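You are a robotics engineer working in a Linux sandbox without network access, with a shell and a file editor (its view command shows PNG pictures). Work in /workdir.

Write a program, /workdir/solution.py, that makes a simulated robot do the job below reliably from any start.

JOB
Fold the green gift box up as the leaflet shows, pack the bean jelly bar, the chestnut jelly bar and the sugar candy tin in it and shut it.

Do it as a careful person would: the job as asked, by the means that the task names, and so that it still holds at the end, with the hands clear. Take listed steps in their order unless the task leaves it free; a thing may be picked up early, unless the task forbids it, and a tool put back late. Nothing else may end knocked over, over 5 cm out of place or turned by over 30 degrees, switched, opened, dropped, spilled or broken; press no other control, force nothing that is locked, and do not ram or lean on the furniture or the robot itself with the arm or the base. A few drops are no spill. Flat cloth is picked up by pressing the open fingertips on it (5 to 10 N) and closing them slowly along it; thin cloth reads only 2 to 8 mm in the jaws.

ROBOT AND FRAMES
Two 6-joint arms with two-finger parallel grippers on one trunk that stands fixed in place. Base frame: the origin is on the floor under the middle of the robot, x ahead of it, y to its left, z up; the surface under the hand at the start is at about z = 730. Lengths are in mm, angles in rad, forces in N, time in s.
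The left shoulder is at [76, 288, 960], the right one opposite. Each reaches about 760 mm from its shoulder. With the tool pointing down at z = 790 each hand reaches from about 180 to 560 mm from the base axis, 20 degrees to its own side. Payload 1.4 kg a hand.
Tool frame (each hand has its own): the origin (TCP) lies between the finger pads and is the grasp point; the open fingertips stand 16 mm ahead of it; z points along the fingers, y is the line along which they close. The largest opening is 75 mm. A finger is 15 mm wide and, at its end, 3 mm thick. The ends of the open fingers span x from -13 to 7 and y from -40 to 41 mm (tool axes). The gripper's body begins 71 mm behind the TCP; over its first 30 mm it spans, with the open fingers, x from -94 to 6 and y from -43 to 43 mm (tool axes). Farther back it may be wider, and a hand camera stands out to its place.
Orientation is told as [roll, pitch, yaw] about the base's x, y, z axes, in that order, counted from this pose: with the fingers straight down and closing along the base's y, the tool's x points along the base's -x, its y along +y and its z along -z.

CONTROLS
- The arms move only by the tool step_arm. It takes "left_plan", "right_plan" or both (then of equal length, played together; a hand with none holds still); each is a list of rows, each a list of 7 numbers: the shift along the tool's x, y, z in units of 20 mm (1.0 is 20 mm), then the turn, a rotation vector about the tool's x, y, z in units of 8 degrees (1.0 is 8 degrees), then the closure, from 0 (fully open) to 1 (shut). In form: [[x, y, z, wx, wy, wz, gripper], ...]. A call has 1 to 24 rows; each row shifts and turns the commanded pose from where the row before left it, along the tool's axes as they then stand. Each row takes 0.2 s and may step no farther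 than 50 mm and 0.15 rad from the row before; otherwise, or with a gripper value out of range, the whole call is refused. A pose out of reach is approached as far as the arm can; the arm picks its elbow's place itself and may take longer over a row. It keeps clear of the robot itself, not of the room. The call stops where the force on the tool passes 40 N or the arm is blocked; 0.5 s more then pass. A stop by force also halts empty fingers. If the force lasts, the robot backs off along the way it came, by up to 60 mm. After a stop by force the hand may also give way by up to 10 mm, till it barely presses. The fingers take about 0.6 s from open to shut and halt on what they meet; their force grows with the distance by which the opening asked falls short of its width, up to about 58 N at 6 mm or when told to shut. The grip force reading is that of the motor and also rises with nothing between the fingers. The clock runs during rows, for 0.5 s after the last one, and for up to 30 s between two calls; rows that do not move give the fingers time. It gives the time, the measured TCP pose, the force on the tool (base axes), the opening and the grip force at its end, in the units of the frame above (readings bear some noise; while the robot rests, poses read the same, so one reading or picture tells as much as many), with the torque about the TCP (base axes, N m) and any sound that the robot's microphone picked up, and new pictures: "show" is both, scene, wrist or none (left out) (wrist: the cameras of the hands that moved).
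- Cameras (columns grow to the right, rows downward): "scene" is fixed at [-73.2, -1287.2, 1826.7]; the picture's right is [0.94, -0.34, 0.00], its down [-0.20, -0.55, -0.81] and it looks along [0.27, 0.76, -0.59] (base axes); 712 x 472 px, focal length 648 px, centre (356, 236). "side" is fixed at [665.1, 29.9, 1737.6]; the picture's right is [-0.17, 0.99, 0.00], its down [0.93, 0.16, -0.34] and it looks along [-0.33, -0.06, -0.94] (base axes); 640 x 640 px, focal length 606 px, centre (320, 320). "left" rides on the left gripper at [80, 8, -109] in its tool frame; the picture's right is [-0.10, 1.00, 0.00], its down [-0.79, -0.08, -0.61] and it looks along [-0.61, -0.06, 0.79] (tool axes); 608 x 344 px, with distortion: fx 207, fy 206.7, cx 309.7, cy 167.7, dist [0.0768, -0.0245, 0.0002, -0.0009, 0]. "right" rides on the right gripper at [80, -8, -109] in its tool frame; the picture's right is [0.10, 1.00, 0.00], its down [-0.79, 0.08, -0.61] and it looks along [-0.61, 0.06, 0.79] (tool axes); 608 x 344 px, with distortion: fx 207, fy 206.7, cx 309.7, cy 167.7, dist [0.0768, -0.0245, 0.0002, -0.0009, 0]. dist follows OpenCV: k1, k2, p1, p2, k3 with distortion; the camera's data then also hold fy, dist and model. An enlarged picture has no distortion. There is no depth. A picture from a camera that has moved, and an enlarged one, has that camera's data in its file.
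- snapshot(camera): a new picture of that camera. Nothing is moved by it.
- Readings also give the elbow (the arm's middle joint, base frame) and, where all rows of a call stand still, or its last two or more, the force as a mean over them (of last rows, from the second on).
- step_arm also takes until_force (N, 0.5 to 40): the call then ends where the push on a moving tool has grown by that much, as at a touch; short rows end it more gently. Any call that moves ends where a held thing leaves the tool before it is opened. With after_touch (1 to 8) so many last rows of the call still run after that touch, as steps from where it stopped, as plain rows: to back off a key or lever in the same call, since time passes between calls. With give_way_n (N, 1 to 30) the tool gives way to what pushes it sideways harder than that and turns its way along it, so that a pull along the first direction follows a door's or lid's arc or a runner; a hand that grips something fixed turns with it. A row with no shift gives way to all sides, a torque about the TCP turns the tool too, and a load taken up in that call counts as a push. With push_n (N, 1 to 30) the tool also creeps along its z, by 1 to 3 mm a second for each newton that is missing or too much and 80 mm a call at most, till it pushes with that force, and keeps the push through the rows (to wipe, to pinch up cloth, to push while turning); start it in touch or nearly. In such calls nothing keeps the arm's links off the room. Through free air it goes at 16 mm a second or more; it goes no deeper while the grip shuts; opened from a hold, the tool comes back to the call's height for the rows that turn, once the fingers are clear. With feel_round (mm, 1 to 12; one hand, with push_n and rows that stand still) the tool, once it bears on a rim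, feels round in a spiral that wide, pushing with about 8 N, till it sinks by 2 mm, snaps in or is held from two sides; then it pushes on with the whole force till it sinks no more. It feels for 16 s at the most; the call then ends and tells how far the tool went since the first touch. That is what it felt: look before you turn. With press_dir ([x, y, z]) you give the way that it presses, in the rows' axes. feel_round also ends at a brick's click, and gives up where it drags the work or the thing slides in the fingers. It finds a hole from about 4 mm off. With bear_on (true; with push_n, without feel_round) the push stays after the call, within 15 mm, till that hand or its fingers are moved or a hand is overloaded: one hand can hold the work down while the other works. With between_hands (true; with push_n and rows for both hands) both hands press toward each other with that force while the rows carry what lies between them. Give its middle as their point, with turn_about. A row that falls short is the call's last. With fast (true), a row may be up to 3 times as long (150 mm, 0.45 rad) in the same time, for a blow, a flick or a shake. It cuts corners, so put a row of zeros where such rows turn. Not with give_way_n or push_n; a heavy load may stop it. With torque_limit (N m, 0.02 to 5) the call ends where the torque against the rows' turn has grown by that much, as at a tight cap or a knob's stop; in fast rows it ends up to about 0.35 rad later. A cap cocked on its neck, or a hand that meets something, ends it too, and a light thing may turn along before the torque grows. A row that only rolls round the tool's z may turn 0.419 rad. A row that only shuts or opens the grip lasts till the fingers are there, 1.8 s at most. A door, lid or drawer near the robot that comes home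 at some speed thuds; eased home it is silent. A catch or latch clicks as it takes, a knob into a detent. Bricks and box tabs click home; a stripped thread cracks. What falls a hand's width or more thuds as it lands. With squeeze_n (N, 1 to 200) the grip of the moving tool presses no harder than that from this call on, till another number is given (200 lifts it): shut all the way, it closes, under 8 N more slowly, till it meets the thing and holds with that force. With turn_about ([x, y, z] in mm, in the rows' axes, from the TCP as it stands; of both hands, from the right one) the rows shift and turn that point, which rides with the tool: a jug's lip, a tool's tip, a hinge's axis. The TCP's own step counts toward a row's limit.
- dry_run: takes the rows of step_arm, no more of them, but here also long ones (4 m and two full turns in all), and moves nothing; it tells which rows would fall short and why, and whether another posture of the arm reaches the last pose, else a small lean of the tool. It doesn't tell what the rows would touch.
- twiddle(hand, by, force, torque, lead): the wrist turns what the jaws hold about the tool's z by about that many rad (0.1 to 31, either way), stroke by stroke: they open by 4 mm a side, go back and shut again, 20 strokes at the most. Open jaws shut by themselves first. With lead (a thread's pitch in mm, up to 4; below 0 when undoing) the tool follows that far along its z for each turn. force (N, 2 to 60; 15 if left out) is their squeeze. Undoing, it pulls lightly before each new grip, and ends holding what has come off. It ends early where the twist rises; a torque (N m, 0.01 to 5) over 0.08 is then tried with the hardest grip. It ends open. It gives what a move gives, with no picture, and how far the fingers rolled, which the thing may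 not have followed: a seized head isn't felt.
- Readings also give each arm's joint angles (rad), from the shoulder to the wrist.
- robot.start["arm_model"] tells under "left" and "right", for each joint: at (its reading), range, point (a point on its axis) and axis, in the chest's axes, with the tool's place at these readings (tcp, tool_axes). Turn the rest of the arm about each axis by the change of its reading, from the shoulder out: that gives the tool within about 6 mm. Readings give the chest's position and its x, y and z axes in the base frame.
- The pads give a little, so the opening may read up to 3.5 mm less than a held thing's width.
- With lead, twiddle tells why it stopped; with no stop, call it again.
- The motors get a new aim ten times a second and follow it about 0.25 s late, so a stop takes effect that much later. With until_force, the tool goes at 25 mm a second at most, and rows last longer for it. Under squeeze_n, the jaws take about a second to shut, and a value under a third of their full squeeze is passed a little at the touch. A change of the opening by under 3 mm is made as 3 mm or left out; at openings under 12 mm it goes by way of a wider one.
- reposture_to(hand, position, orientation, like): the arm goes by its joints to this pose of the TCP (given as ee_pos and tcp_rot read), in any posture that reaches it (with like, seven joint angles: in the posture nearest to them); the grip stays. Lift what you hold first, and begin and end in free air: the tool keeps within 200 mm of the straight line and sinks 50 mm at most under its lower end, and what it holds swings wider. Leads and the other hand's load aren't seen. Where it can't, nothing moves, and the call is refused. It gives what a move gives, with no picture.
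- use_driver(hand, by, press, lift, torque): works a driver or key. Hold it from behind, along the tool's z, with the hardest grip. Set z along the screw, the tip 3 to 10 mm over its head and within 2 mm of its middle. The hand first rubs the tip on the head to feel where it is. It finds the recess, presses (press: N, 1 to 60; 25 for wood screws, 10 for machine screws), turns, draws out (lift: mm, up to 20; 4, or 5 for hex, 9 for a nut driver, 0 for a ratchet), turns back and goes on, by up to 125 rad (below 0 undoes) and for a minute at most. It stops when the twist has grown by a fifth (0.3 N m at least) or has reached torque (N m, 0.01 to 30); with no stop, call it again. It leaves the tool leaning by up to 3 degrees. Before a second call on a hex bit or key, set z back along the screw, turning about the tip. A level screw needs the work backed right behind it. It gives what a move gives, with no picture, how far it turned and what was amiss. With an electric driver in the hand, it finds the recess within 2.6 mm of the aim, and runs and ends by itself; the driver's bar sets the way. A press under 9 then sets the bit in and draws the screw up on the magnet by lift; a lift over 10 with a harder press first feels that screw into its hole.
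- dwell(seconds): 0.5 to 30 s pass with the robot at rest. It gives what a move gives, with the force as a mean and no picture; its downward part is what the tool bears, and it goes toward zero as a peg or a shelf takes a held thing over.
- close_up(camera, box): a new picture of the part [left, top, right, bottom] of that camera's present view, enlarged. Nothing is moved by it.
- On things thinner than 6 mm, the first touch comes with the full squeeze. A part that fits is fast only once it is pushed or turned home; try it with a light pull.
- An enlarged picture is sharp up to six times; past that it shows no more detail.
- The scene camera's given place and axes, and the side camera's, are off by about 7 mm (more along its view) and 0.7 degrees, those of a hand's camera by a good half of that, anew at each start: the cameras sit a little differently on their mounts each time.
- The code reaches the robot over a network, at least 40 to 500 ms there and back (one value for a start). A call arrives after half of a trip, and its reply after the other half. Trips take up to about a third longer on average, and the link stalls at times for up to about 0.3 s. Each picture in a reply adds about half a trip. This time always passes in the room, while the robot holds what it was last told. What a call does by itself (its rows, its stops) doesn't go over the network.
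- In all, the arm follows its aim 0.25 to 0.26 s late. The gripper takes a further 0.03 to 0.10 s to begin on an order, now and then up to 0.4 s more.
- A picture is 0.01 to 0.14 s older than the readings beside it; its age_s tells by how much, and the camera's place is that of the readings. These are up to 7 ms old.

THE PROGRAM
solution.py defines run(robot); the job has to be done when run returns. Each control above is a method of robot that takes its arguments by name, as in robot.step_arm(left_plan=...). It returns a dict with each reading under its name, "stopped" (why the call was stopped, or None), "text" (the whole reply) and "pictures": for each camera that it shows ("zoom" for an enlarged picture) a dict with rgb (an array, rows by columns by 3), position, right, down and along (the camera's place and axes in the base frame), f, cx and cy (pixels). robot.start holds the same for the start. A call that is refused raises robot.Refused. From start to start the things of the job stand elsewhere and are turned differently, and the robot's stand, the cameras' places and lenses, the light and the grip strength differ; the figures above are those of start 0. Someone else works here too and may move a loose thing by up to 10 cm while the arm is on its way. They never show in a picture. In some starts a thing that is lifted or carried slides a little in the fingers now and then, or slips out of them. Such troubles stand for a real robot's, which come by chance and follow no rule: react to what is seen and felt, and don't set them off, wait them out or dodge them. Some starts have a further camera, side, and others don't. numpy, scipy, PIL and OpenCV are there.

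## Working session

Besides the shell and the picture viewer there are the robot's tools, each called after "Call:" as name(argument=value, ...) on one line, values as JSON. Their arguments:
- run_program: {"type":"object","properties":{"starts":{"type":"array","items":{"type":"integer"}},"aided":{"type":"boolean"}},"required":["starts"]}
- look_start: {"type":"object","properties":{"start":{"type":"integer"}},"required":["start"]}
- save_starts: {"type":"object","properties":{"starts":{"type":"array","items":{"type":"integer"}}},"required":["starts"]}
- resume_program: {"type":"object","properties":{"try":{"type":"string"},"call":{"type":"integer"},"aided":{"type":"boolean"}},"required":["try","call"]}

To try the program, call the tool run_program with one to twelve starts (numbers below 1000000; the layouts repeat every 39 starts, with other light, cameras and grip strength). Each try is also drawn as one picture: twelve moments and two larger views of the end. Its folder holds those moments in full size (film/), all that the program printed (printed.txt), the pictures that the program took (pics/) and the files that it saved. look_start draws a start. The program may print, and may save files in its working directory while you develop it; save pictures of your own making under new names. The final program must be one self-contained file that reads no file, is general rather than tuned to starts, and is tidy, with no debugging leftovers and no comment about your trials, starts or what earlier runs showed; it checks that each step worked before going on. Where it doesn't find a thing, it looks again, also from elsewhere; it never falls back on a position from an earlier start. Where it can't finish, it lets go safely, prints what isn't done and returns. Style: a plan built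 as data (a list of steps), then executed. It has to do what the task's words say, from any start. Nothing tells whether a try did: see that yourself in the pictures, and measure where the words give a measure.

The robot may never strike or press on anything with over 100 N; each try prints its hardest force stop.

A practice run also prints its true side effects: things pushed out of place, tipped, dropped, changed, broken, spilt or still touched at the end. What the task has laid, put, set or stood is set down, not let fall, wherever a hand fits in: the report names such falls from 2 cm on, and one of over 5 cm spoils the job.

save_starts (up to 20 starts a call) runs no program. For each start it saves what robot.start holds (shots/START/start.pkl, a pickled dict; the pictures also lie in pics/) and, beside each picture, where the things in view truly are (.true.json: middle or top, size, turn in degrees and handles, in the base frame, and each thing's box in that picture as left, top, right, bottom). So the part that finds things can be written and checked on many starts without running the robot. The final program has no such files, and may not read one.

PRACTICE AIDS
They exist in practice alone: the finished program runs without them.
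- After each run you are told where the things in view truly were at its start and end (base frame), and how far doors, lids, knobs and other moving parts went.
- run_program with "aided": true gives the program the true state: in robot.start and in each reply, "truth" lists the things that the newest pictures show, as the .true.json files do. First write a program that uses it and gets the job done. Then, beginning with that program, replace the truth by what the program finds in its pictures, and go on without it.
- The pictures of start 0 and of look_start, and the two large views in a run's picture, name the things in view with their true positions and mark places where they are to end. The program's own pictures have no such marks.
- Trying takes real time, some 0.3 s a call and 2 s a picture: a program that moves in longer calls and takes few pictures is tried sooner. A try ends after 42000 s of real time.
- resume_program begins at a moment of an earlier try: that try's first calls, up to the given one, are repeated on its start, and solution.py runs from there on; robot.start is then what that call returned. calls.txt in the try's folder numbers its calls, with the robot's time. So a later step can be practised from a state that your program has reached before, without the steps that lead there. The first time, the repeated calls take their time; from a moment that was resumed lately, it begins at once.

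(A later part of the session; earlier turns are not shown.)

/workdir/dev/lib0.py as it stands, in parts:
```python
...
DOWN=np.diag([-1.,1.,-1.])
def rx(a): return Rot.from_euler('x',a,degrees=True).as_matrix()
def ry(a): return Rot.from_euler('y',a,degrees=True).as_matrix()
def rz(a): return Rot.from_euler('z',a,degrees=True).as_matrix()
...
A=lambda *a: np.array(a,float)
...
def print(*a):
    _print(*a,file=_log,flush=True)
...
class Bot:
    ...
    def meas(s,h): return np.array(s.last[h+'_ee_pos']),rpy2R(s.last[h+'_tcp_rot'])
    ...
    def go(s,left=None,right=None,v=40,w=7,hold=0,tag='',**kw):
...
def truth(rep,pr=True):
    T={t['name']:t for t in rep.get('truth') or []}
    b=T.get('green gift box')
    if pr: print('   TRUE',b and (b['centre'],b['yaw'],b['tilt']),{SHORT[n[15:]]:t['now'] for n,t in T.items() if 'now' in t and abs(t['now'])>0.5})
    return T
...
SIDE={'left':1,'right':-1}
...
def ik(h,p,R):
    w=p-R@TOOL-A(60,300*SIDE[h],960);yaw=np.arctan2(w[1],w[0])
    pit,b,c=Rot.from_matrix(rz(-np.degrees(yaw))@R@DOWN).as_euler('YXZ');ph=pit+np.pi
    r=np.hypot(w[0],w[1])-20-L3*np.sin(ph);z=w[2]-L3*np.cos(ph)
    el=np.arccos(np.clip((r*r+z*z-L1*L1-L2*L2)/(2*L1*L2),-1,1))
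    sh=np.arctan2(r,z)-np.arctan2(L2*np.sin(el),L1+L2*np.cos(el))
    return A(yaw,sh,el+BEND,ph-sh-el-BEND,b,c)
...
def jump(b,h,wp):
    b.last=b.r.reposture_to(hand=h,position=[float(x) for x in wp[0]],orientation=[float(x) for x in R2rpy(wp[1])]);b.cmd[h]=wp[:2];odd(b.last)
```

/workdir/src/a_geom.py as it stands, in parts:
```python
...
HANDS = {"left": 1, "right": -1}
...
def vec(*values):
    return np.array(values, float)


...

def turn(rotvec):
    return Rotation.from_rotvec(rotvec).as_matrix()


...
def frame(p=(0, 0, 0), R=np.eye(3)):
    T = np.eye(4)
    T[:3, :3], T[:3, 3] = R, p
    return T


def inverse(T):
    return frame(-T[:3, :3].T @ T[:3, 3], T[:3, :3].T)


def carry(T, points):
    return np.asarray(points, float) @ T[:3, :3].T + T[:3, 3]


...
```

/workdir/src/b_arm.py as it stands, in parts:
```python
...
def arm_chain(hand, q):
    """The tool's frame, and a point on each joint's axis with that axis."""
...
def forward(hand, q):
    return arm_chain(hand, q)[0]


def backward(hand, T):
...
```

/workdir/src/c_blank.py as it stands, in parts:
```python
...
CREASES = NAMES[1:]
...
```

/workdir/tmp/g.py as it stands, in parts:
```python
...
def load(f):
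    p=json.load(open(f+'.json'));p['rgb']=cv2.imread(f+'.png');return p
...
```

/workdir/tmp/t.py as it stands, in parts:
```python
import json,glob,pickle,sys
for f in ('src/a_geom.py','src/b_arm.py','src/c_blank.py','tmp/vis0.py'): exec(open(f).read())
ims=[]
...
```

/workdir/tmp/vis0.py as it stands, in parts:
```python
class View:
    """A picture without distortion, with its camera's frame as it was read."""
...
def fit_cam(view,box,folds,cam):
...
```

View /workdir/tmp/a.png

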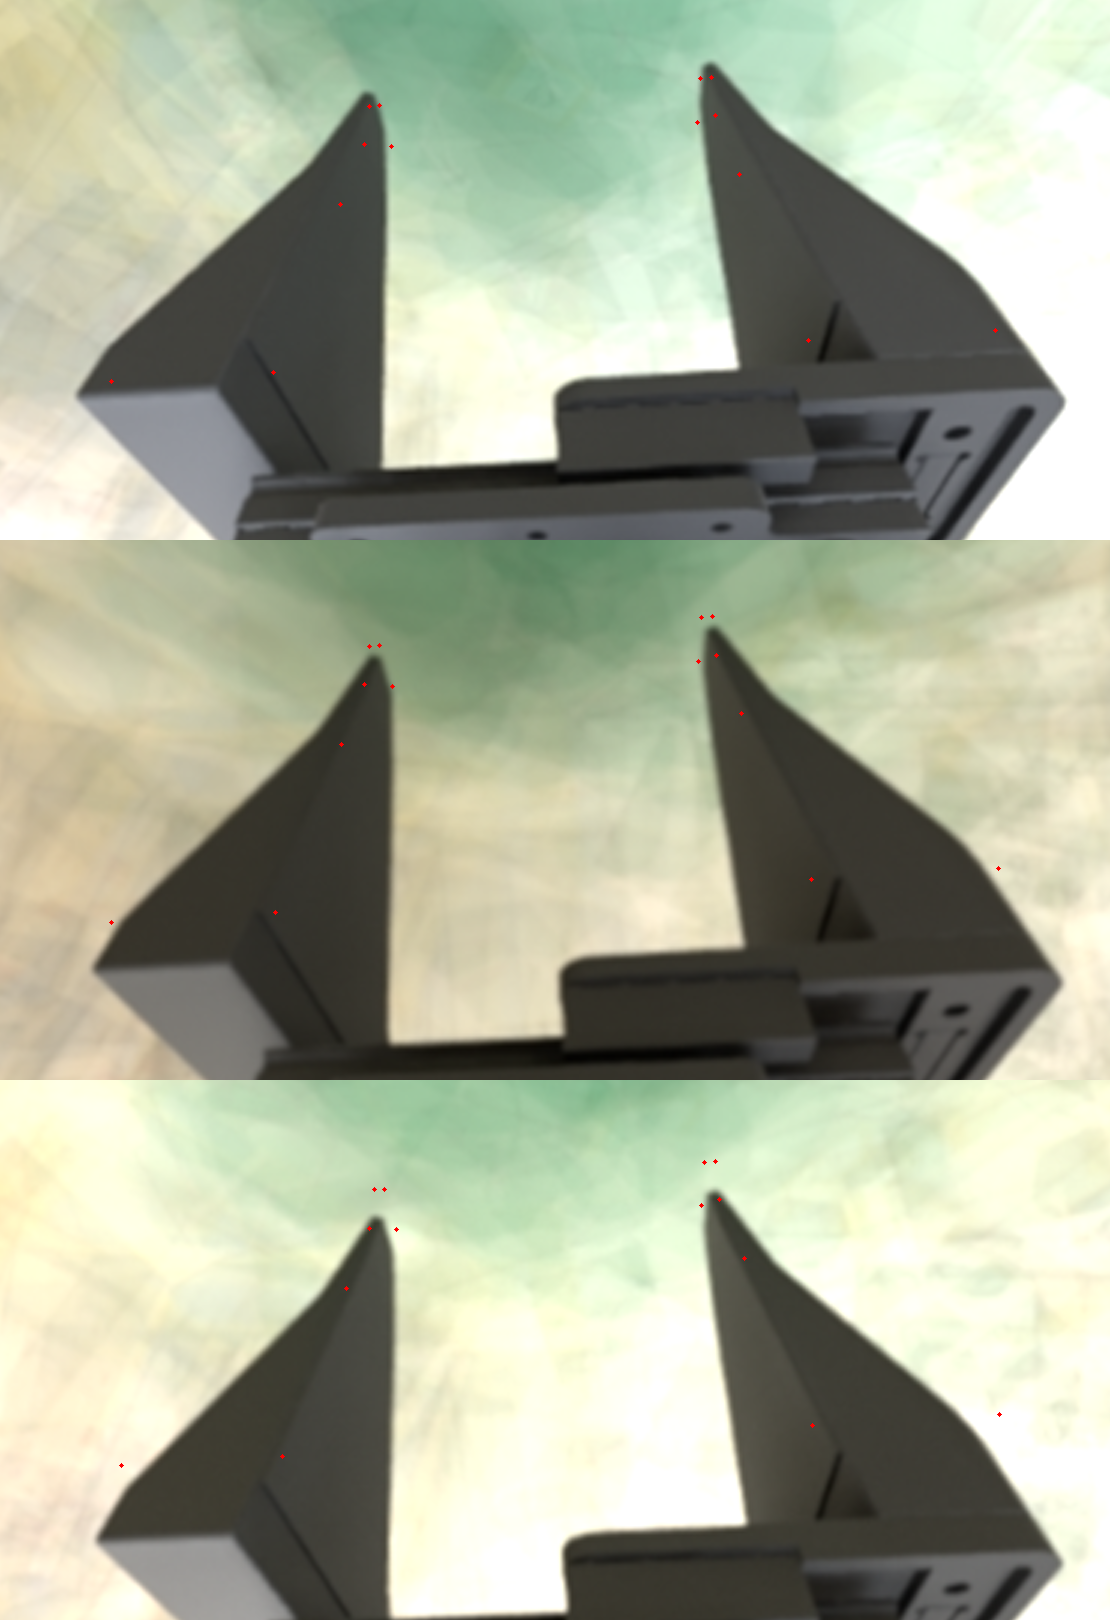

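```bash
cd /workdir; cat > dev/e5.py <<'EOF'
def run(robot):
    b=Bot(robot);b.rep=lambda *a:0
    T=truth(robot.start);bx=T['green gift box'];o=A(*bx['centre'][:2],730);o[0]=np.clip(o[0],360,420)
    park={h:(A(300,380*SIDE[h],980),DOWN,0) for h in SIDE}
    b.go(left=park['left'],right=park['right'])
    rng=np.random.default_rng(2);data=[]
    for h in SIDE:
        n=0;s=SIDE[h]
        jump(b,h,park[h])
        while n<24:
            R=rx(-s*rng.uniform(-20,40))@ry(rng.uniform(-25,25))@rz(rng.uniform(-70,70))@DOWN
            p=o+A(rng.uniform(-90,70),s*rng.uniform(-50,110),rng.uniform(70,140))
            a=np.degrees(ik(h,p,R))
            if abs(a[3])>85 or abs(a[5])>112 or (p+R@A(80,0,-109))[0]<215: continue
            prev=b.cmd[h]
            r=b.go(**{h:(p,R,0)},hold=2,show='wrist');n+=1
            short='short' in r['text'] or r['stopped']
            data.append(dict(h=h,prev=prev,cmd=(p,R),short=short,rep={k:v for k,v in r.items() if k!='pictures'},pic=r['pictures'][h]))
            if short: jump(b,h,b.meas(h))
        b.go(**{h:[(p+A(0,0,60),DOWN,0),park[h]]})
    pickle.dump((robot.start,data),open('cal.pkl','wb'))
EOF
cat dev/lib0.py dev/e5.py > solution.py
```

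```text
(no output)
```

Call:
run_program(starts=[17,3,15,6], aided=true)

```text
start 17: the program ran to its end; ended at 161 s after 53 calls; force stops 0; side effects: none; picture: runs/017_start17/film.png
truly, at the start (base frame, mm): green gift box middle [393.0, 41.0, 731.0], turned -78.0 degrees; bean jelly bar middle [400.0, 340.0, 739.0], turned -83.0 degrees; green gift box inside top [394.0, 41.0, 733.0], turned -78.0 degrees; chestnut jelly bar middle [511.0, 240.0, 739.0], turned -125.0 degrees; sugar candy tin middle [324.0, -154.0, 739.0], turned -108.0 degrees; green gift box inner wall middle [268.0, 15.0, 731.0], turned to -0.0 degrees (shut 90.0, open 0.0); green gift box wall top middle [291.0, 20.0, 731.0], turned to -0.0 degrees (shut 90.0, open 0.0); green gift box front wall middle [315.0, 25.0, 731.0], turned to -0.0 degrees (shut 90.0, open 0.0); green gift box right front ear middle [333.0, -75.0, 731.0], turned to -0.0 degrees (shut 90.0, open 0.0); green gift box left side middle [372.0, 141.0, 731.0], turned to 0.0 degrees (shut 90.0, open 0.0); green gift box left back ear middle [450.0, 157.0, 731.0], turned to 0.0 degrees (shut 90.0, open 0.0); green gift box left front ear middle [293.0, 124.0, 731.0], turned to -0.0 degrees (shut 90.0, open 0.0); green gift box right side middle [413.0, -59.0, 731.0], turned to 0.0 degrees (shut 90.0, open 0.0); green gift box left lid wing middle [528.0, 162.0, 731.0], turned to 0.0 degrees (shut 90.0, open 0.0); green gift box back wall middle [471.0, 57.0, 731.0], turned to -0.0 degrees (shut 90.0, open 0.0); green gift box right back ear middle [491.0, -43.0, 731.0], turned to 0.0 degrees (shut 90.0, open 0.0)
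truly, at the end (base frame, mm): green gift box middle [393.0, 41.0, 731.0], turned -78.0 degrees; bean jelly bar middle [400.0, 340.0, 739.0], turned -83.0 degrees; green gift box inside top [394.0, 41.0, 733.0], turned -78.0 degrees; chestnut jelly bar middle [511.0, 240.0, 739.0], turned -125.0 degrees; sugar candy tin middle [324.0, -154.0, 739.0], turned -108.0 degrees; green gift box left side middle [372.0, 141.0, 731.0], turned to 0.0 degrees (shut 90.0, open 0.0); green gift box left front ear middle [293.0, 124.0, 731.0], turned to -0.0 degrees (shut 90.0, open 0.0); green gift box left back ear middle [450.0, 157.0, 731.0], turned to 0.0 degrees (shut 90.0, open 0.0); green gift box left lid wing middle [528.0, 162.0, 731.0], turned to 0.0 degrees (shut 90.0, open 0.0); green gift box right front ear middle [333.0, -75.0, 731.0], turned to -0.0 degrees (shut 90.0, open 0.0); green gift box right side middle [413.0, -59.0, 731.0], turned to 0.0 degrees (shut 90.0, open 0.0); green gift box front wall middle [315.0, 25.0, 731.0], turned to -0.0 degrees (shut 90.0, open 0.0); green gift box wall top middle [291.0, 20.0, 731.0], turned to -0.0 degrees (shut 90.0, open 0.0); green gift box back wall middle [471.0, 57.0, 731.0], turned to -0.0 degrees (shut 90.0, open 0.0); green gift box inner wall middle [268.0, 15.0, 731.0], turned to -0.0 degrees (shut 90.0, open 0.0)
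truly, parts that move: green gift box inner wall turns from 90 (shut) to 0 (open) degrees: -0 at the start, -0 to -0 on the way, -0 at the end; green gift box wall top turns from 90 (shut) to 0 (open) degrees: -0 at the start, -0 to -0 on the way, -0 at the end; green gift box front wall turns from 90 (shut) to 0 (open) degrees: -0 at the start, -0 to -0 on the way, -0 at the end; green gift box right front ear turns from 90 (shut) to 0 (open) degrees: -0 at the start, -0 to -0 on the way, -0 at the end; green gift box left side turns from 90 (shut) to 0 (open) degrees: 0 at the start, 0 to 0 on the way, 0 at the end; green gift box left back ear turns from 90 (shut) to 0 (open) degrees: 0 at the start, 0 to 0 on the way, 0 at the end; green gift box left front ear turns from 90 (shut) to 0 (open) degrees: -0 at the start, -0 to -0 on the way, -0 at the end; green gift box right side turns from 90 (shut) to 0 (open) degrees: 0 at the start, 0 to 0 on the way, 0 at the end

start 3: the program ran to its end; ended at 149 s after 54 calls; force stops 0; side effects: none; picture: runs/017_start3/film.png
truly, at the start (base frame, mm): green gift box middle [473.0, 74.0, 731.0], turned -113.0 degrees; bean jelly bar middle [447.0, 256.0, 739.0], turned -31.0 degrees; green gift box inside top [474.0, 73.0, 733.0], turned -113.0 degrees; chestnut jelly bar middle [573.0, 283.0, 739.0], turned 90.0 degrees; sugar candy tin middle [448.0, -105.0, 739.0], turned 163.0 degrees; green gift box right front ear middle [358.0, 12.0, 731.0], turned to -0.0 degrees (shut 90.0, open 0.0); green gift box right side middle [433.0, -20.0, 731.0], turned to 0.0 degrees (shut 90.0, open 0.0); green gift box inner wall middle [356.0, 124.0, 731.0], turned to 0.0 degrees (shut 90.0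, open 0.0); green gift box wall top middle [377.0, 115.0, 731.0], turned to -0.0 degrees (shut 90.0, open 0.0); green gift box front wall middle [399.0, 105.0, 731.0], turned to -0.0 degrees (shut 90.0, open 0.0); green gift box left front ear middle [438.0, 200.0, 731.0], turned to -0.0 degrees (shut 90.0, open 0.0); green gift box left side middle [513.0, 168.0, 731.0], turned to 0.0 degrees (shut 90.0, open 0.0); green gift box right back ear middle [505.0, -51.0, 731.0], turned to 0.0 degrees (shut 90.0, open 0.0); green gift box back wall middle [546.0, 42.0, 731.0], turned to -0.0 degrees (shut 90.0, open 0.0); green gift box left back ear middle [585.0, 136.0, 731.0], turned to 0.0 degrees (shut 90.0, open 0.0); green gift box right lid wing middle [581.0, -72.0, 731.0], turned to 0.0 degrees (shut 90.0, open 0.0)
truly, at the end (base frame, mm): green gift box middle [473.0, 74.0, 731.0], turned -113.0 degrees; bean jelly bar middle [447.0, 256.0, 739.0], turned -31.0 degrees; green gift box inside top [474.0, 73.0, 733.0], turned -113.0 degrees; chestnut jelly bar middle [573.0, 283.0, 739.0], turned 90.0 degrees; sugar candy tin middle [448.0, -105.0, 739.0], turned 163.0 degrees; green gift box right side middle [433.0, -20.0, 731.0], turned to 0.0 degrees (shut 90.0, open 0.0); green gift box right front ear middle [358.0, 12.0, 731.0], turned to -0.0 degrees (shut 90.0, open 0.0); green gift box front wall middle [399.0, 105.0, 731.0], turned to -0.0 degrees (shut 90.0, open 0.0); green gift box right back ear middle [505.0, -51.0, 731.0], turned to 0.0 degrees (shut 90.0, open 0.0); green gift box wall top middle [377.0, 115.0, 731.0], turned to -0.0 degrees (shut 90.0, open 0.0); green gift box back wall middle [546.0, 42.0, 731.0], turned to -0.0 degrees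 (shut 90.0, open 0.0); green gift box inner wall middle [356.0, 124.0, 731.0], turned to 0.0 degrees (shut 90.0, open 0.0); green gift box left side middle [513.0, 168.0, 731.0], turned to 0.0 degrees (shut 90.0, open 0.0); green gift box right lid wing middle [581.0, -72.0, 731.0], turned to 0.0 degrees (shut 90.0, open 0.0); green gift box left front ear middle [438.0, 200.0, 731.0], turned to -0.0 degrees (shut 90.0, open 0.0); green gift box lid middle [615.0, 13.0, 731.0], turned to -0.0 degrees (shut 90.0, open 0.0)
truly, parts that move: green gift box right front ear turns from 90 (shut) to 0 (open) degrees: -0 at the start, -0 to -0 on the way, -0 at the end; green gift box right side turns from 90 (shut) to 0 (open) degrees: 0 at the start, 0 to 0 on the way, 0 at the end; green gift box inner wall turns from 90 (shut) to 0 (open) degrees: 0 at the start, 0 to 0 on the way, 0 at the end; green gift box wall top turns from 90 (shut) to 0 (open) degrees: -0 at the start, -0 to -0 on the way, -0 at the end; green gift box front wall turns from 90 (shut) to 0 (open) degrees: -0 at the start, -0 to -0 on the way, -0 at the end; green gift box left front ear turns from 90 (shut) to 0 (open) degrees: -0 at the start, -0 to -0 on the way, -0 at the end; green gift box left side turns from 90 (shut) to 0 (open) degrees: 0 at the start, 0 to 0 on the way, 0 at the end; green gift box right back ear turns from 90 (shut) to 0 (open) degrees: 0 at the start, 0 to 0 on the way, 0 at the end

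start 15: the program ran to its end; ended at 157 s after 53 calls; force stops 0; side effects: none; picture: runs/017_start15/film.png
truly, at the start (base frame, mm): green gift box middle [358.0, 36.0, 731.0], turned -58.0 degrees; bean jelly bar middle [360.0, 378.0, 739.0], turned -32.0 degrees; green gift box inside top [359.0, 37.0, 733.0], turned -58.0 degrees; chestnut jelly bar middle [521.0, 300.0, 739.0], turned -160.0 degrees; sugar candy tin middle [410.0, -163.0, 739.0], turned 145.0 degrees; green gift box inner wall middle [251.0, -32.0, 731.0], turned to 0.0 degrees (shut 90.0, open 0.0); green gift box wall top middle [270.0, -20.0, 731.0], turned to -0.0 degrees (shut 90.0, open 0.0); green gift box front wall middle [291.0, -7.0, 731.0], turned to -0.0 degrees (shut 90.0, open 0.0); green gift box right front ear middle [344.0, -94.0, 731.0], turned to -0.0 degrees (shut 90.0, open 0.0); green gift box left front ear middle [235.0, 79.0, 731.0], turned to -0.0 degrees (shut 90.0, open 0.0); green gift box right side middle [413.0, -50.0, 731.0], turned to 0.0 degrees (shut 90.0, open 0.0); green gift box left side middle [303.0, 122.0, 731.0], turned to 0.0 degrees (shut 90.0, open 0.0); green gift box left back ear middle [370.0, 164.0, 731.0], turned to 0.0 degrees (shut 90.0, open 0.0); green gift box left lid wing middle [441.0, 197.0, 731.0], turned to 0.0 degrees (shut 90.0, open 0.0); green gift box back wall middle [425.0, 79.0, 731.0], turned to -0.0 degrees (shut 90.0, open 0.0); green gift box right back ear middle [479.0, -8.0, 731.0], turned to 0.0 degrees (shut 90.0, open 0.0)
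truly, at the end (base frame, mm): green gift box middle [358.0, 36.0, 731.0], turned -58.0 degrees; bean jelly bar middle [360.0, 378.0, 739.0], turned -32.0 degrees; green gift box inside top [359.0, 37.0, 733.0], turned -58.0 degrees; chestnut jelly bar middle [521.0, 300.0, 739.0], turned -160.0 degrees; sugar candy tin middle [410.0, -163.0, 739.0], turned 145.0 degrees; green gift box left back ear middle [370.0, 164.0, 731.0], turned to 0.0 degrees (shut 90.0, open 0.0); green gift box left lid wing middle [441.0, 197.0, 731.0], turned to 0.0 degrees (shut 90.0, open 0.0); green gift box left side middle [303.0, 122.0, 731.0], turned to 0.0 degrees (shut 90.0, open 0.0); green gift box right front ear middle [344.0, -94.0, 731.0], turned to -0.0 degrees (shut 90.0, open 0.0); green gift box left front ear middle [235.0, 79.0, 731.0], turned to -0.0 degrees (shut 90.0, open 0.0); green gift box lid middle [488.0, 119.0, 731.0], turned to -0.0 degrees (shut 90.0, open 0.0); green gift box back wall middle [425.0, 79.0, 731.0], turned to -0.0 degrees (shut 90.0, open 0.0); green gift box lid flap middle [547.0, 156.0, 731.0], turned to 0.0 degrees (shut 90.0, open 0.0); gift box leaflet middle [696.0, 359.0, 863.0], turned -89.0 degrees; green gift box right side middle [413.0, -50.0, 731.0], turned to 0.0 degrees (shut 90.0, open 0.0); green gift box inner wall middle [251.0, -32.0, 731.0], turned to 0.0 degrees (shut 90.0, open 0.0)
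truly, parts that move: green gift box inner wall turns from 90 (shut) to 0 (open) degrees: 0 at the start, 0 to 0 on the way, 0 at the end; green gift box wall top turns from 90 (shut) to 0 (open) degrees: -0 at the start, -0 to -0 on the way, -0 at the end; green gift box front wall turns from 90 (shut) to 0 (open) degrees: -0 at the start, -0 to -0 on the way, -0 at the end; green gift box right front ear turns from 90 (shut) to 0 (open) degrees: -0 at the start, -0 to -0 on the way, -0 at the end; green gift box left front ear turns from 90 (shut) to 0 (open) degrees: -0 at the start, -0 to -0 on the way, -0 at the end; green gift box right side turns from 90 (shut) to 0 (open) degrees: 0 at the start, 0 to 0 on the way, 0 at the end; green gift box left side turns from 90 (shut) to 0 (open) degrees: 0 at the start, 0 to 0 on the way, 0 at the end; green gift box left back ear turns from 90 (shut) to 0 (open) degrees: 0 at the start, 0 to 0 on the way, 0 at the end

start 6: the program crashed; ended at 128 s after 51 calls; force stops 0; side effects: none; picture: runs/017_start6/film.png
truly, at the start (base frame, mm): green gift box middle [462.0, 65.0, 731.0], turned -114.0 degrees; bean jelly bar middle [346.0, 319.0, 739.0], turned -1.0 degrees; green gift box inside top [464.0, 65.0, 733.0], turned -114.0 degrees; chestnut jelly bar middle [576.0, 226.0, 739.0], turned -25.0 degrees; sugar candy tin middle [549.0, -183.0, 739.0], turned -128.0 degrees; green gift box right front ear middle [347.0, 4.0, 731.0], turned to -0.0 degrees (shut 90.0, open 0.0); green gift box right side middle [421.0, -28.0, 731.0], turned to 0.0 degrees (shut 90.0, open 0.0); green gift box inner wall middle [346.0, 116.0, 731.0], turned to 0.0 degrees (shut 90.0, open 0.0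); green gift box left front ear middle [428.0, 191.0, 731.0], turned to -0.0 degrees (shut 90.0, open 0.0); green gift box wall top middle [367.0, 107.0, 731.0], turned to -0.0 degrees (shut 90.0, open 0.0); green gift box front wall middle [389.0, 97.0, 731.0], turned to -0.0 degrees (shut 90.0, open 0.0); green gift box right back ear middle [494.0, -60.0, 731.0], turned to 0.0 degrees (shut 90.0, open 0.0); green gift box left side middle [503.0, 159.0, 731.0], turned to 0.0 degrees (shut 90.0, open 0.0); green gift box right lid wing middle [569.0, -81.0, 731.0], turned to 0.0 degrees (shut 90.0, open 0.0); green gift box back wall middle [535.0, 34.0, 731.0], turned to -0.0 degrees (shut 90.0, open 0.0); green gift box left back ear middle [575.0, 127.0, 731.0], turned to 0.0 degrees (shut 90.0, open 0.0)
truly, at the end (base frame, mm): green gift box middle [462.0, 65.0, 731.0], turned -114.0 degrees; bean jelly bar middle [346.0, 319.0, 739.0], turned -1.0 degrees; green gift box inside top [464.0, 65.0, 733.0], turned -114.0 degrees; chestnut jelly bar middle [576.0, 226.0, 739.0], turned -25.0 degrees; sugar candy tin middle [549.0, -183.0, 739.0], turned -128.0 degrees; green gift box right side middle [421.0, -28.0, 731.0], turned to 0.0 degrees (shut 90.0, open 0.0); green gift box right front ear middle [347.0, 4.0, 731.0], turned to -0.0 degrees (shut 90.0, open 0.0); green gift box front wall middle [389.0, 97.0, 731.0], turned to -0.0 degrees (shut 90.0, open 0.0); green gift box wall top middle [367.0, 107.0, 731.0], turned to -0.0 degrees (shut 90.0, open 0.0); green gift box right back ear middle [494.0, -60.0, 731.0], turned to 0.0 degrees (shut 90.0, open 0.0); green gift box inner wall middle [346.0, 116.0, 731.0], turned to 0.0 degrees (shut 90.0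, open 0.0); green gift box left side middle [503.0, 159.0, 731.0], turned to 0.0 degrees (shut 90.0, open 0.0); green gift box back wall middle [535.0, 34.0, 731.0], turned to -0.0 degrees (shut 90.0, open 0.0); green gift box left front ear middle [428.0, 191.0, 731.0], turned to -0.0 degrees (shut 90.0, open 0.0); green gift box left back ear middle [575.0, 127.0, 731.0], turned to 0.0 degrees (shut 90.0, open 0.0); green gift box right lid wing middle [569.0, -81.0, 731.0], turned to 0.0 degrees (shut 90.0, open 0.0)
truly, parts that move: green gift box right front ear turns from 90 (shut) to 0 (open) degrees: -0 at the start, -0 to -0 on the way, -0 at the end; green gift box right side turns from 90 (shut) to 0 (open) degrees: 0 at the start, 0 to 0 on the way, 0 at the end; green gift box inner wall turns from 90 (shut) to 0 (open) degrees: 0 at the start, 0 to 0 on the way, 0 at the end; green gift box left front ear turns from 90 (shut) to 0 (open) degrees: -0 at the start, -0 to -0 on the way, -0 at the end; green gift box wall top turns from 90 (shut) to 0 (open) degrees: -0 at the start, -0 to -0 on the way, -0 at the end; green gift box front wall turns from 90 (shut) to 0 (open) degrees: -0 at the start, -0 to -0 on the way, -0 at the end; green gift box right back ear turns from 90 (shut) to 0 (open) degrees: 0 at the start, 0 to 0 on the way, 0 at the end; green gift box left side turns from 90 (shut) to 0 (open) degrees: 0 at the start, 0 to 0 on the way, 0 at the end
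Traceback (most recent call last):
  File "solution.py", line 119, in run
    if short: jump(b,h,b.meas(h))
              ~~~~^^^^^^^^^^^^^^^
  File "solution.py", line 100, in jump
    b.last=b.r.reposture_to(hand=h,position=[float(x) for x in wp[0]],orientation=[float(x) for x in R2rpy(wp[1])]);b.cmd[h]=wp[:2];odd(b.last)
           ~~~~~~~~~~~~~~~~^^^^^^^^^^^^^^^^^^^^^^^^^^^^^^^^^^^^^^^^^^^^^^^^^^^^^^^^^^^^^^^^^^^^^^^^^^^^^^^^^^^^^^^^
Refused: it found no way there; nothing moved
```

```bash
cd /workdir; grep -h '!!' runs/017_start*/log.txt | cut -c1-260 | sort | uniq -c | head; python3 - <<'EOF'
import re
s=open('src/a_geom.py').read()
s=s.replace('''def turn(rotvec):
    return Rotation.from_rotvec(rotvec).as_matrix()
''','''def turn(rotation):
    return cv2.Rodrigues(np.array(rotation, float))[0]
''')
open('src/a_geom.py','w').write(s)
EOF
cat > tmp/cal3.py <<'EOF'
import json,glob,pickle,sys
for f in ('src/a_geom.py','src/b_arm.py','src/c_blank.py','tmp/vis0.py'): exec(open(f).read())
from scipy.optimize import least_squares
np.set_printoptions(precision=2,suppress=True,linewidth=220)
def grav(h,q):
    T,P,X=arm_chain(h,q)
    ms=[((P[1]+P[2])/2,1.2,2),((P[2]+P[3])/2,0.9,3),((P[3]+P[4])/2,0.45,4),(carry(T,(-44,0,-150)),0.35,5),(carry(T,(-40,0,-90)),0.6,6)]
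    tau=np.zeros(6)
    for c,m,k in ms: tau[:k]+=(np.cross(X,c-P)@vec(0,0,-9.81*m))[:k]/1000
    return tau
def pose(r,h): return frame(r[h+'_ee_pos'],Rotation.from_euler('xyz',r[h+'_tcp_rot']).as_matrix()@DOWN)
allD={}
for s in (17,3,15):
    st,data=pickle.load(open(f'runs/017_start{s}/cal.pkl','rb'))
    b=st['truth'][0];box=frame((*b['centre'][:2],730),rz(b['yaw']+90));folds=dict.fromkeys(CREASES,0.)
    for h in HANDS:
        ds=[d for d in data if d['h']==h];views=[View(d['pic']) for d in ds]
        dark=(np.max([v.rgb.max(2) for v in views],0)<130)&(np.max([v.green for v in views],0)<0.12)
        dark=cv2.dilate(dark.astype(np.uint8),np.ones((7,7),np.uint8))>0
        D=[]
        for d,v in zip(ds,views):
            v.maps[dark,2]=0
            cam,Hs,(idx,P,px,n,off,ok)=fit_cam(v,box,folds,v.read)
            T=pose(d['rep'],h);q=backward(h,T)
            D.append(dict(q=q,cam=cam,L=np.linalg.cholesky(Hs).T,tau=grav(h,q),M=inverse(T)@v.read,qc=backward(h,frame(*d['cmd'])),qp=backward(h,frame(*d['prev'])),short=d['short'],rms=np.sqrt(np.mean(off[ok]**2)),n=ok.sum(),F=d['rep'][h+'_contact_force']))
        allD[s,h]=D
pickle.dump(allD,open('tmp/cal3.pkl','wb'))
for k,D in allD.items():
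    D=[d for d in D if not d['short']]
    e=np.degrees([d['q']-d['qc'] for d in D]);dq=np.degrees([d['qc']-d['qp'] for d in D]);tau=np.array([d['tau'] for d in D])
    out=[]
    for j in range(6):
        m=abs(dq[:,j])>4
        X=np.c_[np.sign(dq[m,j]),np.ones(m.sum())];c=np.linalg.lstsq(X,e[m,j],rcond=None)[0];out.append((*c,np.std(e[m,j]-X@c)))
    print(k,'fric',np.array(out)[:,0],'bias',np.array(out)[:,1],'res',np.array(out)[:,2],'tau',tau.mean(0))
EOF
time python3 tmp/cal3.py
cat > tmp/cal4.py <<'EOF'
import pickle
for f in ('src/a_geom.py','src/b_arm.py','src/c_blank.py'): exec(open(f).read())
from scipy.optimize import least_squares
np.set_printoptions(precision=2,suppress=True,linewidth=220)
for (s,h),D in pickle.load(open('tmp/cal3.pkl','rb')).items():
    D=[d for d in D if d['rms']<0.5]
    tm=np.mean([d['tau'] for d in D],0)*[0,1,1,0,0,0]
    for mode in (0,1,2):
        def pred(x,d):
            dq=x[:6]+(mode>0)*x[15:21]*(d['tau']-tm)+(mode>1)*x[21:27]*np.where(np.arange(6)%5==0,np.sign(d['qc']-d['qp']),np.tanh(d['tau']/.05))*[1,0,0,1,1,1]
            return frame(x[12:15])@forward(h,d['q']+dq)@d['M']@frame(x[6:9],turn(x[9:12]))
        sig=np.r_[[.1]*6,[5]*3,[.01]*3,20,20,20,[.02]*6,[.01]*6]
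        def res(x):
            r=[]
            for d in D:
                E=inverse(pred(x,d))@d['cam']
                r.append(d['L']@np.r_[E[:3,3],cv2.Rodrigues(E[:3,:3])[0][:,0]]/5)
            return np.r_[np.concatenate(r),x/sig]
        f=least_squares(res,np.zeros(27),x_scale=sig,loss='soft_l1',max_nfev=25);x=f.x
        e=np.array([carry(d['cam']@inverse(d['M']),(0,0,16))-carry(pred(x,d)@inverse(d['M']),(0,0,16)) for d in D])
        print(s,h[0],len(D),'c%.0f'%f.cost,'off',np.degrees(x[:6]).round(1),'m',x[6:9].round(1),'b',x[12:15].round(0),*(['sag',np.degrees(x[16:20])] if mode else []),*(['play',np.degrees(x[[21,24,25,26]])] if mode>1 else []),'rms',np.std(e,0))
EOF
time python3 tmp/cal4.py
```

```text
      1    !! left hand out of reach, approached as far as the arm can: row 3 (row 3: joint 4 at its end (1 is at the shoulder); short by 7.0 mm and 0.035 rad)
      1    !! right hand out of reach, approached as far as the arm can: row 15 (row 15: the arm would meet the other arm; short by 4.0 mm and 0.122 rad)
      1    !! right hand out of reach, approached as far as the arm can: row 3 (row 3: joint 4 at its end (1 is at the shoulder); short by 24.0 mm and 0.035 rad)
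      1    !! right hand out of reach, approached as far as the arm can: row 4 (row 4: the arm would meet the other arm; short by 3.0 mm and 0.017 rad)
      1    !! right hand out of reach, approached as far as the arm can: row 5 (row 5: the arm would meet the other arm; short by 3.0 mm and 0.105 rad)
      1    !! right hand out of reach, approached as far as the arm can: row 7 (row 7: the arm would meet the other arm; short by 6.0 mm and 0.122 rad)
      1    !! right hand out of reach, approached as far as the arm can: row 8 (row 8: joint 4 at its end (1 is at the shoulder); short by 7.0 mm and 0.105 rad)
      1    !! right hand out of reach, approached as far as the arm can: row 9 (row 9: the arm would meet the other arm; short by 11.0 mm and 0.122 rad)
(17, 'left') fric [-0.11 -0.25 -0.19 -0.09 -0.17 -0.13] bias [ 0.07 -0.08  0.01 -0.04  0.01 -0.19] res [0.1  0.23 0.41 0.3  0.11 0.17] tau [ 0.    7.92  4.08  0.15  0.06 -0.  ]
(17, 'right') fric [-0.1  -0.21 -0.09 -0.04 -0.14 -0.14] bias [ 0.09 -0.15  0.11 -0.06 -0.11  0.02] res [0.07 0.23 0.29 0.26 0.19 0.14] tau [ 0.    9.21  4.33  0.22 -0.08  0.  ]
(3, 'left') fric [-0.11 -0.19 -0.35 -0.1  -0.11 -0.14] bias [ 0.07 -0.08  0.17 -0.12 -0.04 -0.22] res [0.12 0.39 0.43 0.32 0.12 0.18] tau [ 0.    8.23  4.12  0.13  0.06 -0.  ]
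(3, 'right') fric [-0.09 -0.36 -0.21 -0.09 -0.11 -0.16] bias [ 0.01 -0.12  0.18 -0.08 -0.12  0.06] res [0.09 0.29 0.58 0.41 0.14 0.15] tau [ 0.   10.03  4.54  0.3  -0.09  0.01]
(15, 'left') fric [-0.07 -0.27 -0.29 -0.15 -0.1  -0.13] bias [ 0.08 -0.18  0.32 -0.18 -0.14 -0.01] res [0.12 0.27 0.45 0.44 0.19 0.18] tau [ 0.    7.6   3.96  0.17  0.08 -0.  ]
(15, 'right') fric [-0.09 -0.39 -0.23 -0.04 -0.22 -0.18] bias [ 0.09 -0.15  0.27 -0.14  0.05  0.06] res [0.12 0.41 0.72 0.26 0.16 0.14] tau [ 0.    9.05  4.24  0.11 -0.09  0.  ]
17 l 21 c227 off [ 1.6  0.5 -0.   8.  -1.1  0.6] m [-0.8  3.2  0.7] b [30. -0. -7.] rms [2.24 1.88 2.54]
17 l 21 c206 off [ 1.4 -0.1  0.1  8.1 -1.1  0.8] m [-0.8  3.2  2.3] b [31.  0. -8.] sag [0.07 0.02 0.71 0.51] rms [2.21 1.79 2.45]
17 l 21 c200 off [ 1.3  0.3 -0.2  8.  -1.1  0.8] m [-0.5  3.3  1.9] b [30.  1. -7.] sag [0.06 0.05 0.58 0.6 ] play [-0.06  0.09 -0.04 -0.01] rms [2.1  1.77 2.43]
17 r 24 c100 off [ 0.3 -0.2  0.9 -1.3  0.5 -2.4] m [3.8 6.1 2.5] b [ 1. -6. -0.] rms [0.8  0.69 0.73]
17 r 24 c77 off [ 0.3 -1.3  1.6 -1.   0.6 -2.4] m [4.3 4.7 3.9] b [ 4. -4. -3.] sag [0.1  0.07 0.31 1.07] rms [0.76 0.59 0.75]
17 r 24 c52 off [ 0.3 -0.7  0.9 -0.9  0.5 -2.4] m [4.4 5.6 3.7] b [ 1. -5. -3.] sag [0.08 0.   0.16 0.48] play [-0.09  0.11  0.03  0.03] rms [0.62 0.5  0.64]
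3 l 24 c240 off [ 0.5 -0.3 -0.3 -2.8  0.1 -2.1] m [-0.8 -5.6 -1. ] b [-14.  -3.  -2.] rms [2.22 1.95 1.96]
3 l 24 c212 off [ 0.4 -0.2 -0.2 -3.1  0.3 -2. ] m [-0.1 -5.3 -0.8] b [-14.  -4.  -1.] sag [ 0.    0.21  0.37 -0.03] rms [2.04 1.74 1.93]
3 l 24 c192 off [ 0.5  0.  -0.3 -3.1  0.2 -2.1] m [-0.2 -4.8 -0.9] b [-15.  -4.  -1.] sag [-0.01  0.22  0.22 -0.32] play [-0.08  0.04  0.08 -0.05] rms [2.1  1.69 1.99]
3 r 24 c128 off [ 1.   0.3  0.6 -0.5 -3.1 -0.1] m [-0.2 -1.2 -3. ] b [ 4. -1.  2.] rms [0.87 0.81 0.86]
3 r 24 c104 off [ 1.  -0.4  0.9 -0.3 -3.  -0.2] m [ 0.5 -2.9 -1.4] b [ 5. -1. -0.] sag [0.08 0.05 0.42 0.59] rms [0.77 0.7  0.83]
3 r 24 c80 off [ 1.1 -0.1  0.8 -0.5 -3.  -0.2] m [ 0.6 -2.5 -1.3] b [ 5. -1.  1.] sag [0.07 0.02 0.34 0.63] play [-0.1   0.1   0.02 -0.02] rms [0.59 0.56 0.86]
15 l 24 c89 off [-0.3  0.4  0.5 -2.9  0.   2.3] m [ 0.1  0.9 -6.9] b [-6.  5.  5.] rms [0.62 0.75 0.85]
15 l 24 c65 off [-0.4 -1.1  1.4 -2.5  0.1  2.3] m [ 0.4  1.6 -5.3] b [-3.  4. -0.] sag [ 0.14 -0.02  0.38  0.58] rms [0.65 0.69 0.78]
15 l 24 c50 off [-0.5 -1.   1.1 -2.4  0.1  2.3] m [ 0.4  2.1 -5.9] b [-4.  5. -2.] sag [ 0.12 -0.01  0.12 -0.86] play [-0.06  0.09  0.22 -0.02] rms [0.44 0.64 0.83]
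15 r 24 c207 off [ 0.1 -0.4  1.1 -4.9 -1.3 -1.4] m [ 0.3  3.8 -0.1] b [-18.   2.   3.] rms [1.85 1.7  1.93]
15 r 24 c187 off [ 0.1 -1.8  1.5 -4.1 -1.2 -1.4] m [0.4 3.6 0.6] b [-16.   4.  -4.] sag [ 0.15 -0.12  0.41  0.66] rms [1.82 1.66 1.91]
15 r 24 c168 off [ 0.2 -1.   0.9 -4.4 -1.2 -1.6] m [0.3 3.6 1.1] b [-17.   1.  -1.] sag [0.08 0.03 0.41 0.46] play [-0.09 -0.01  0.04  0.02] rms [1.79 1.53 1.89]
real	0m7.692s
user	0m7.631s
sys	0m0.384s

real	0m22.528s
user	0m22.661s
sys	0m0.039s
```

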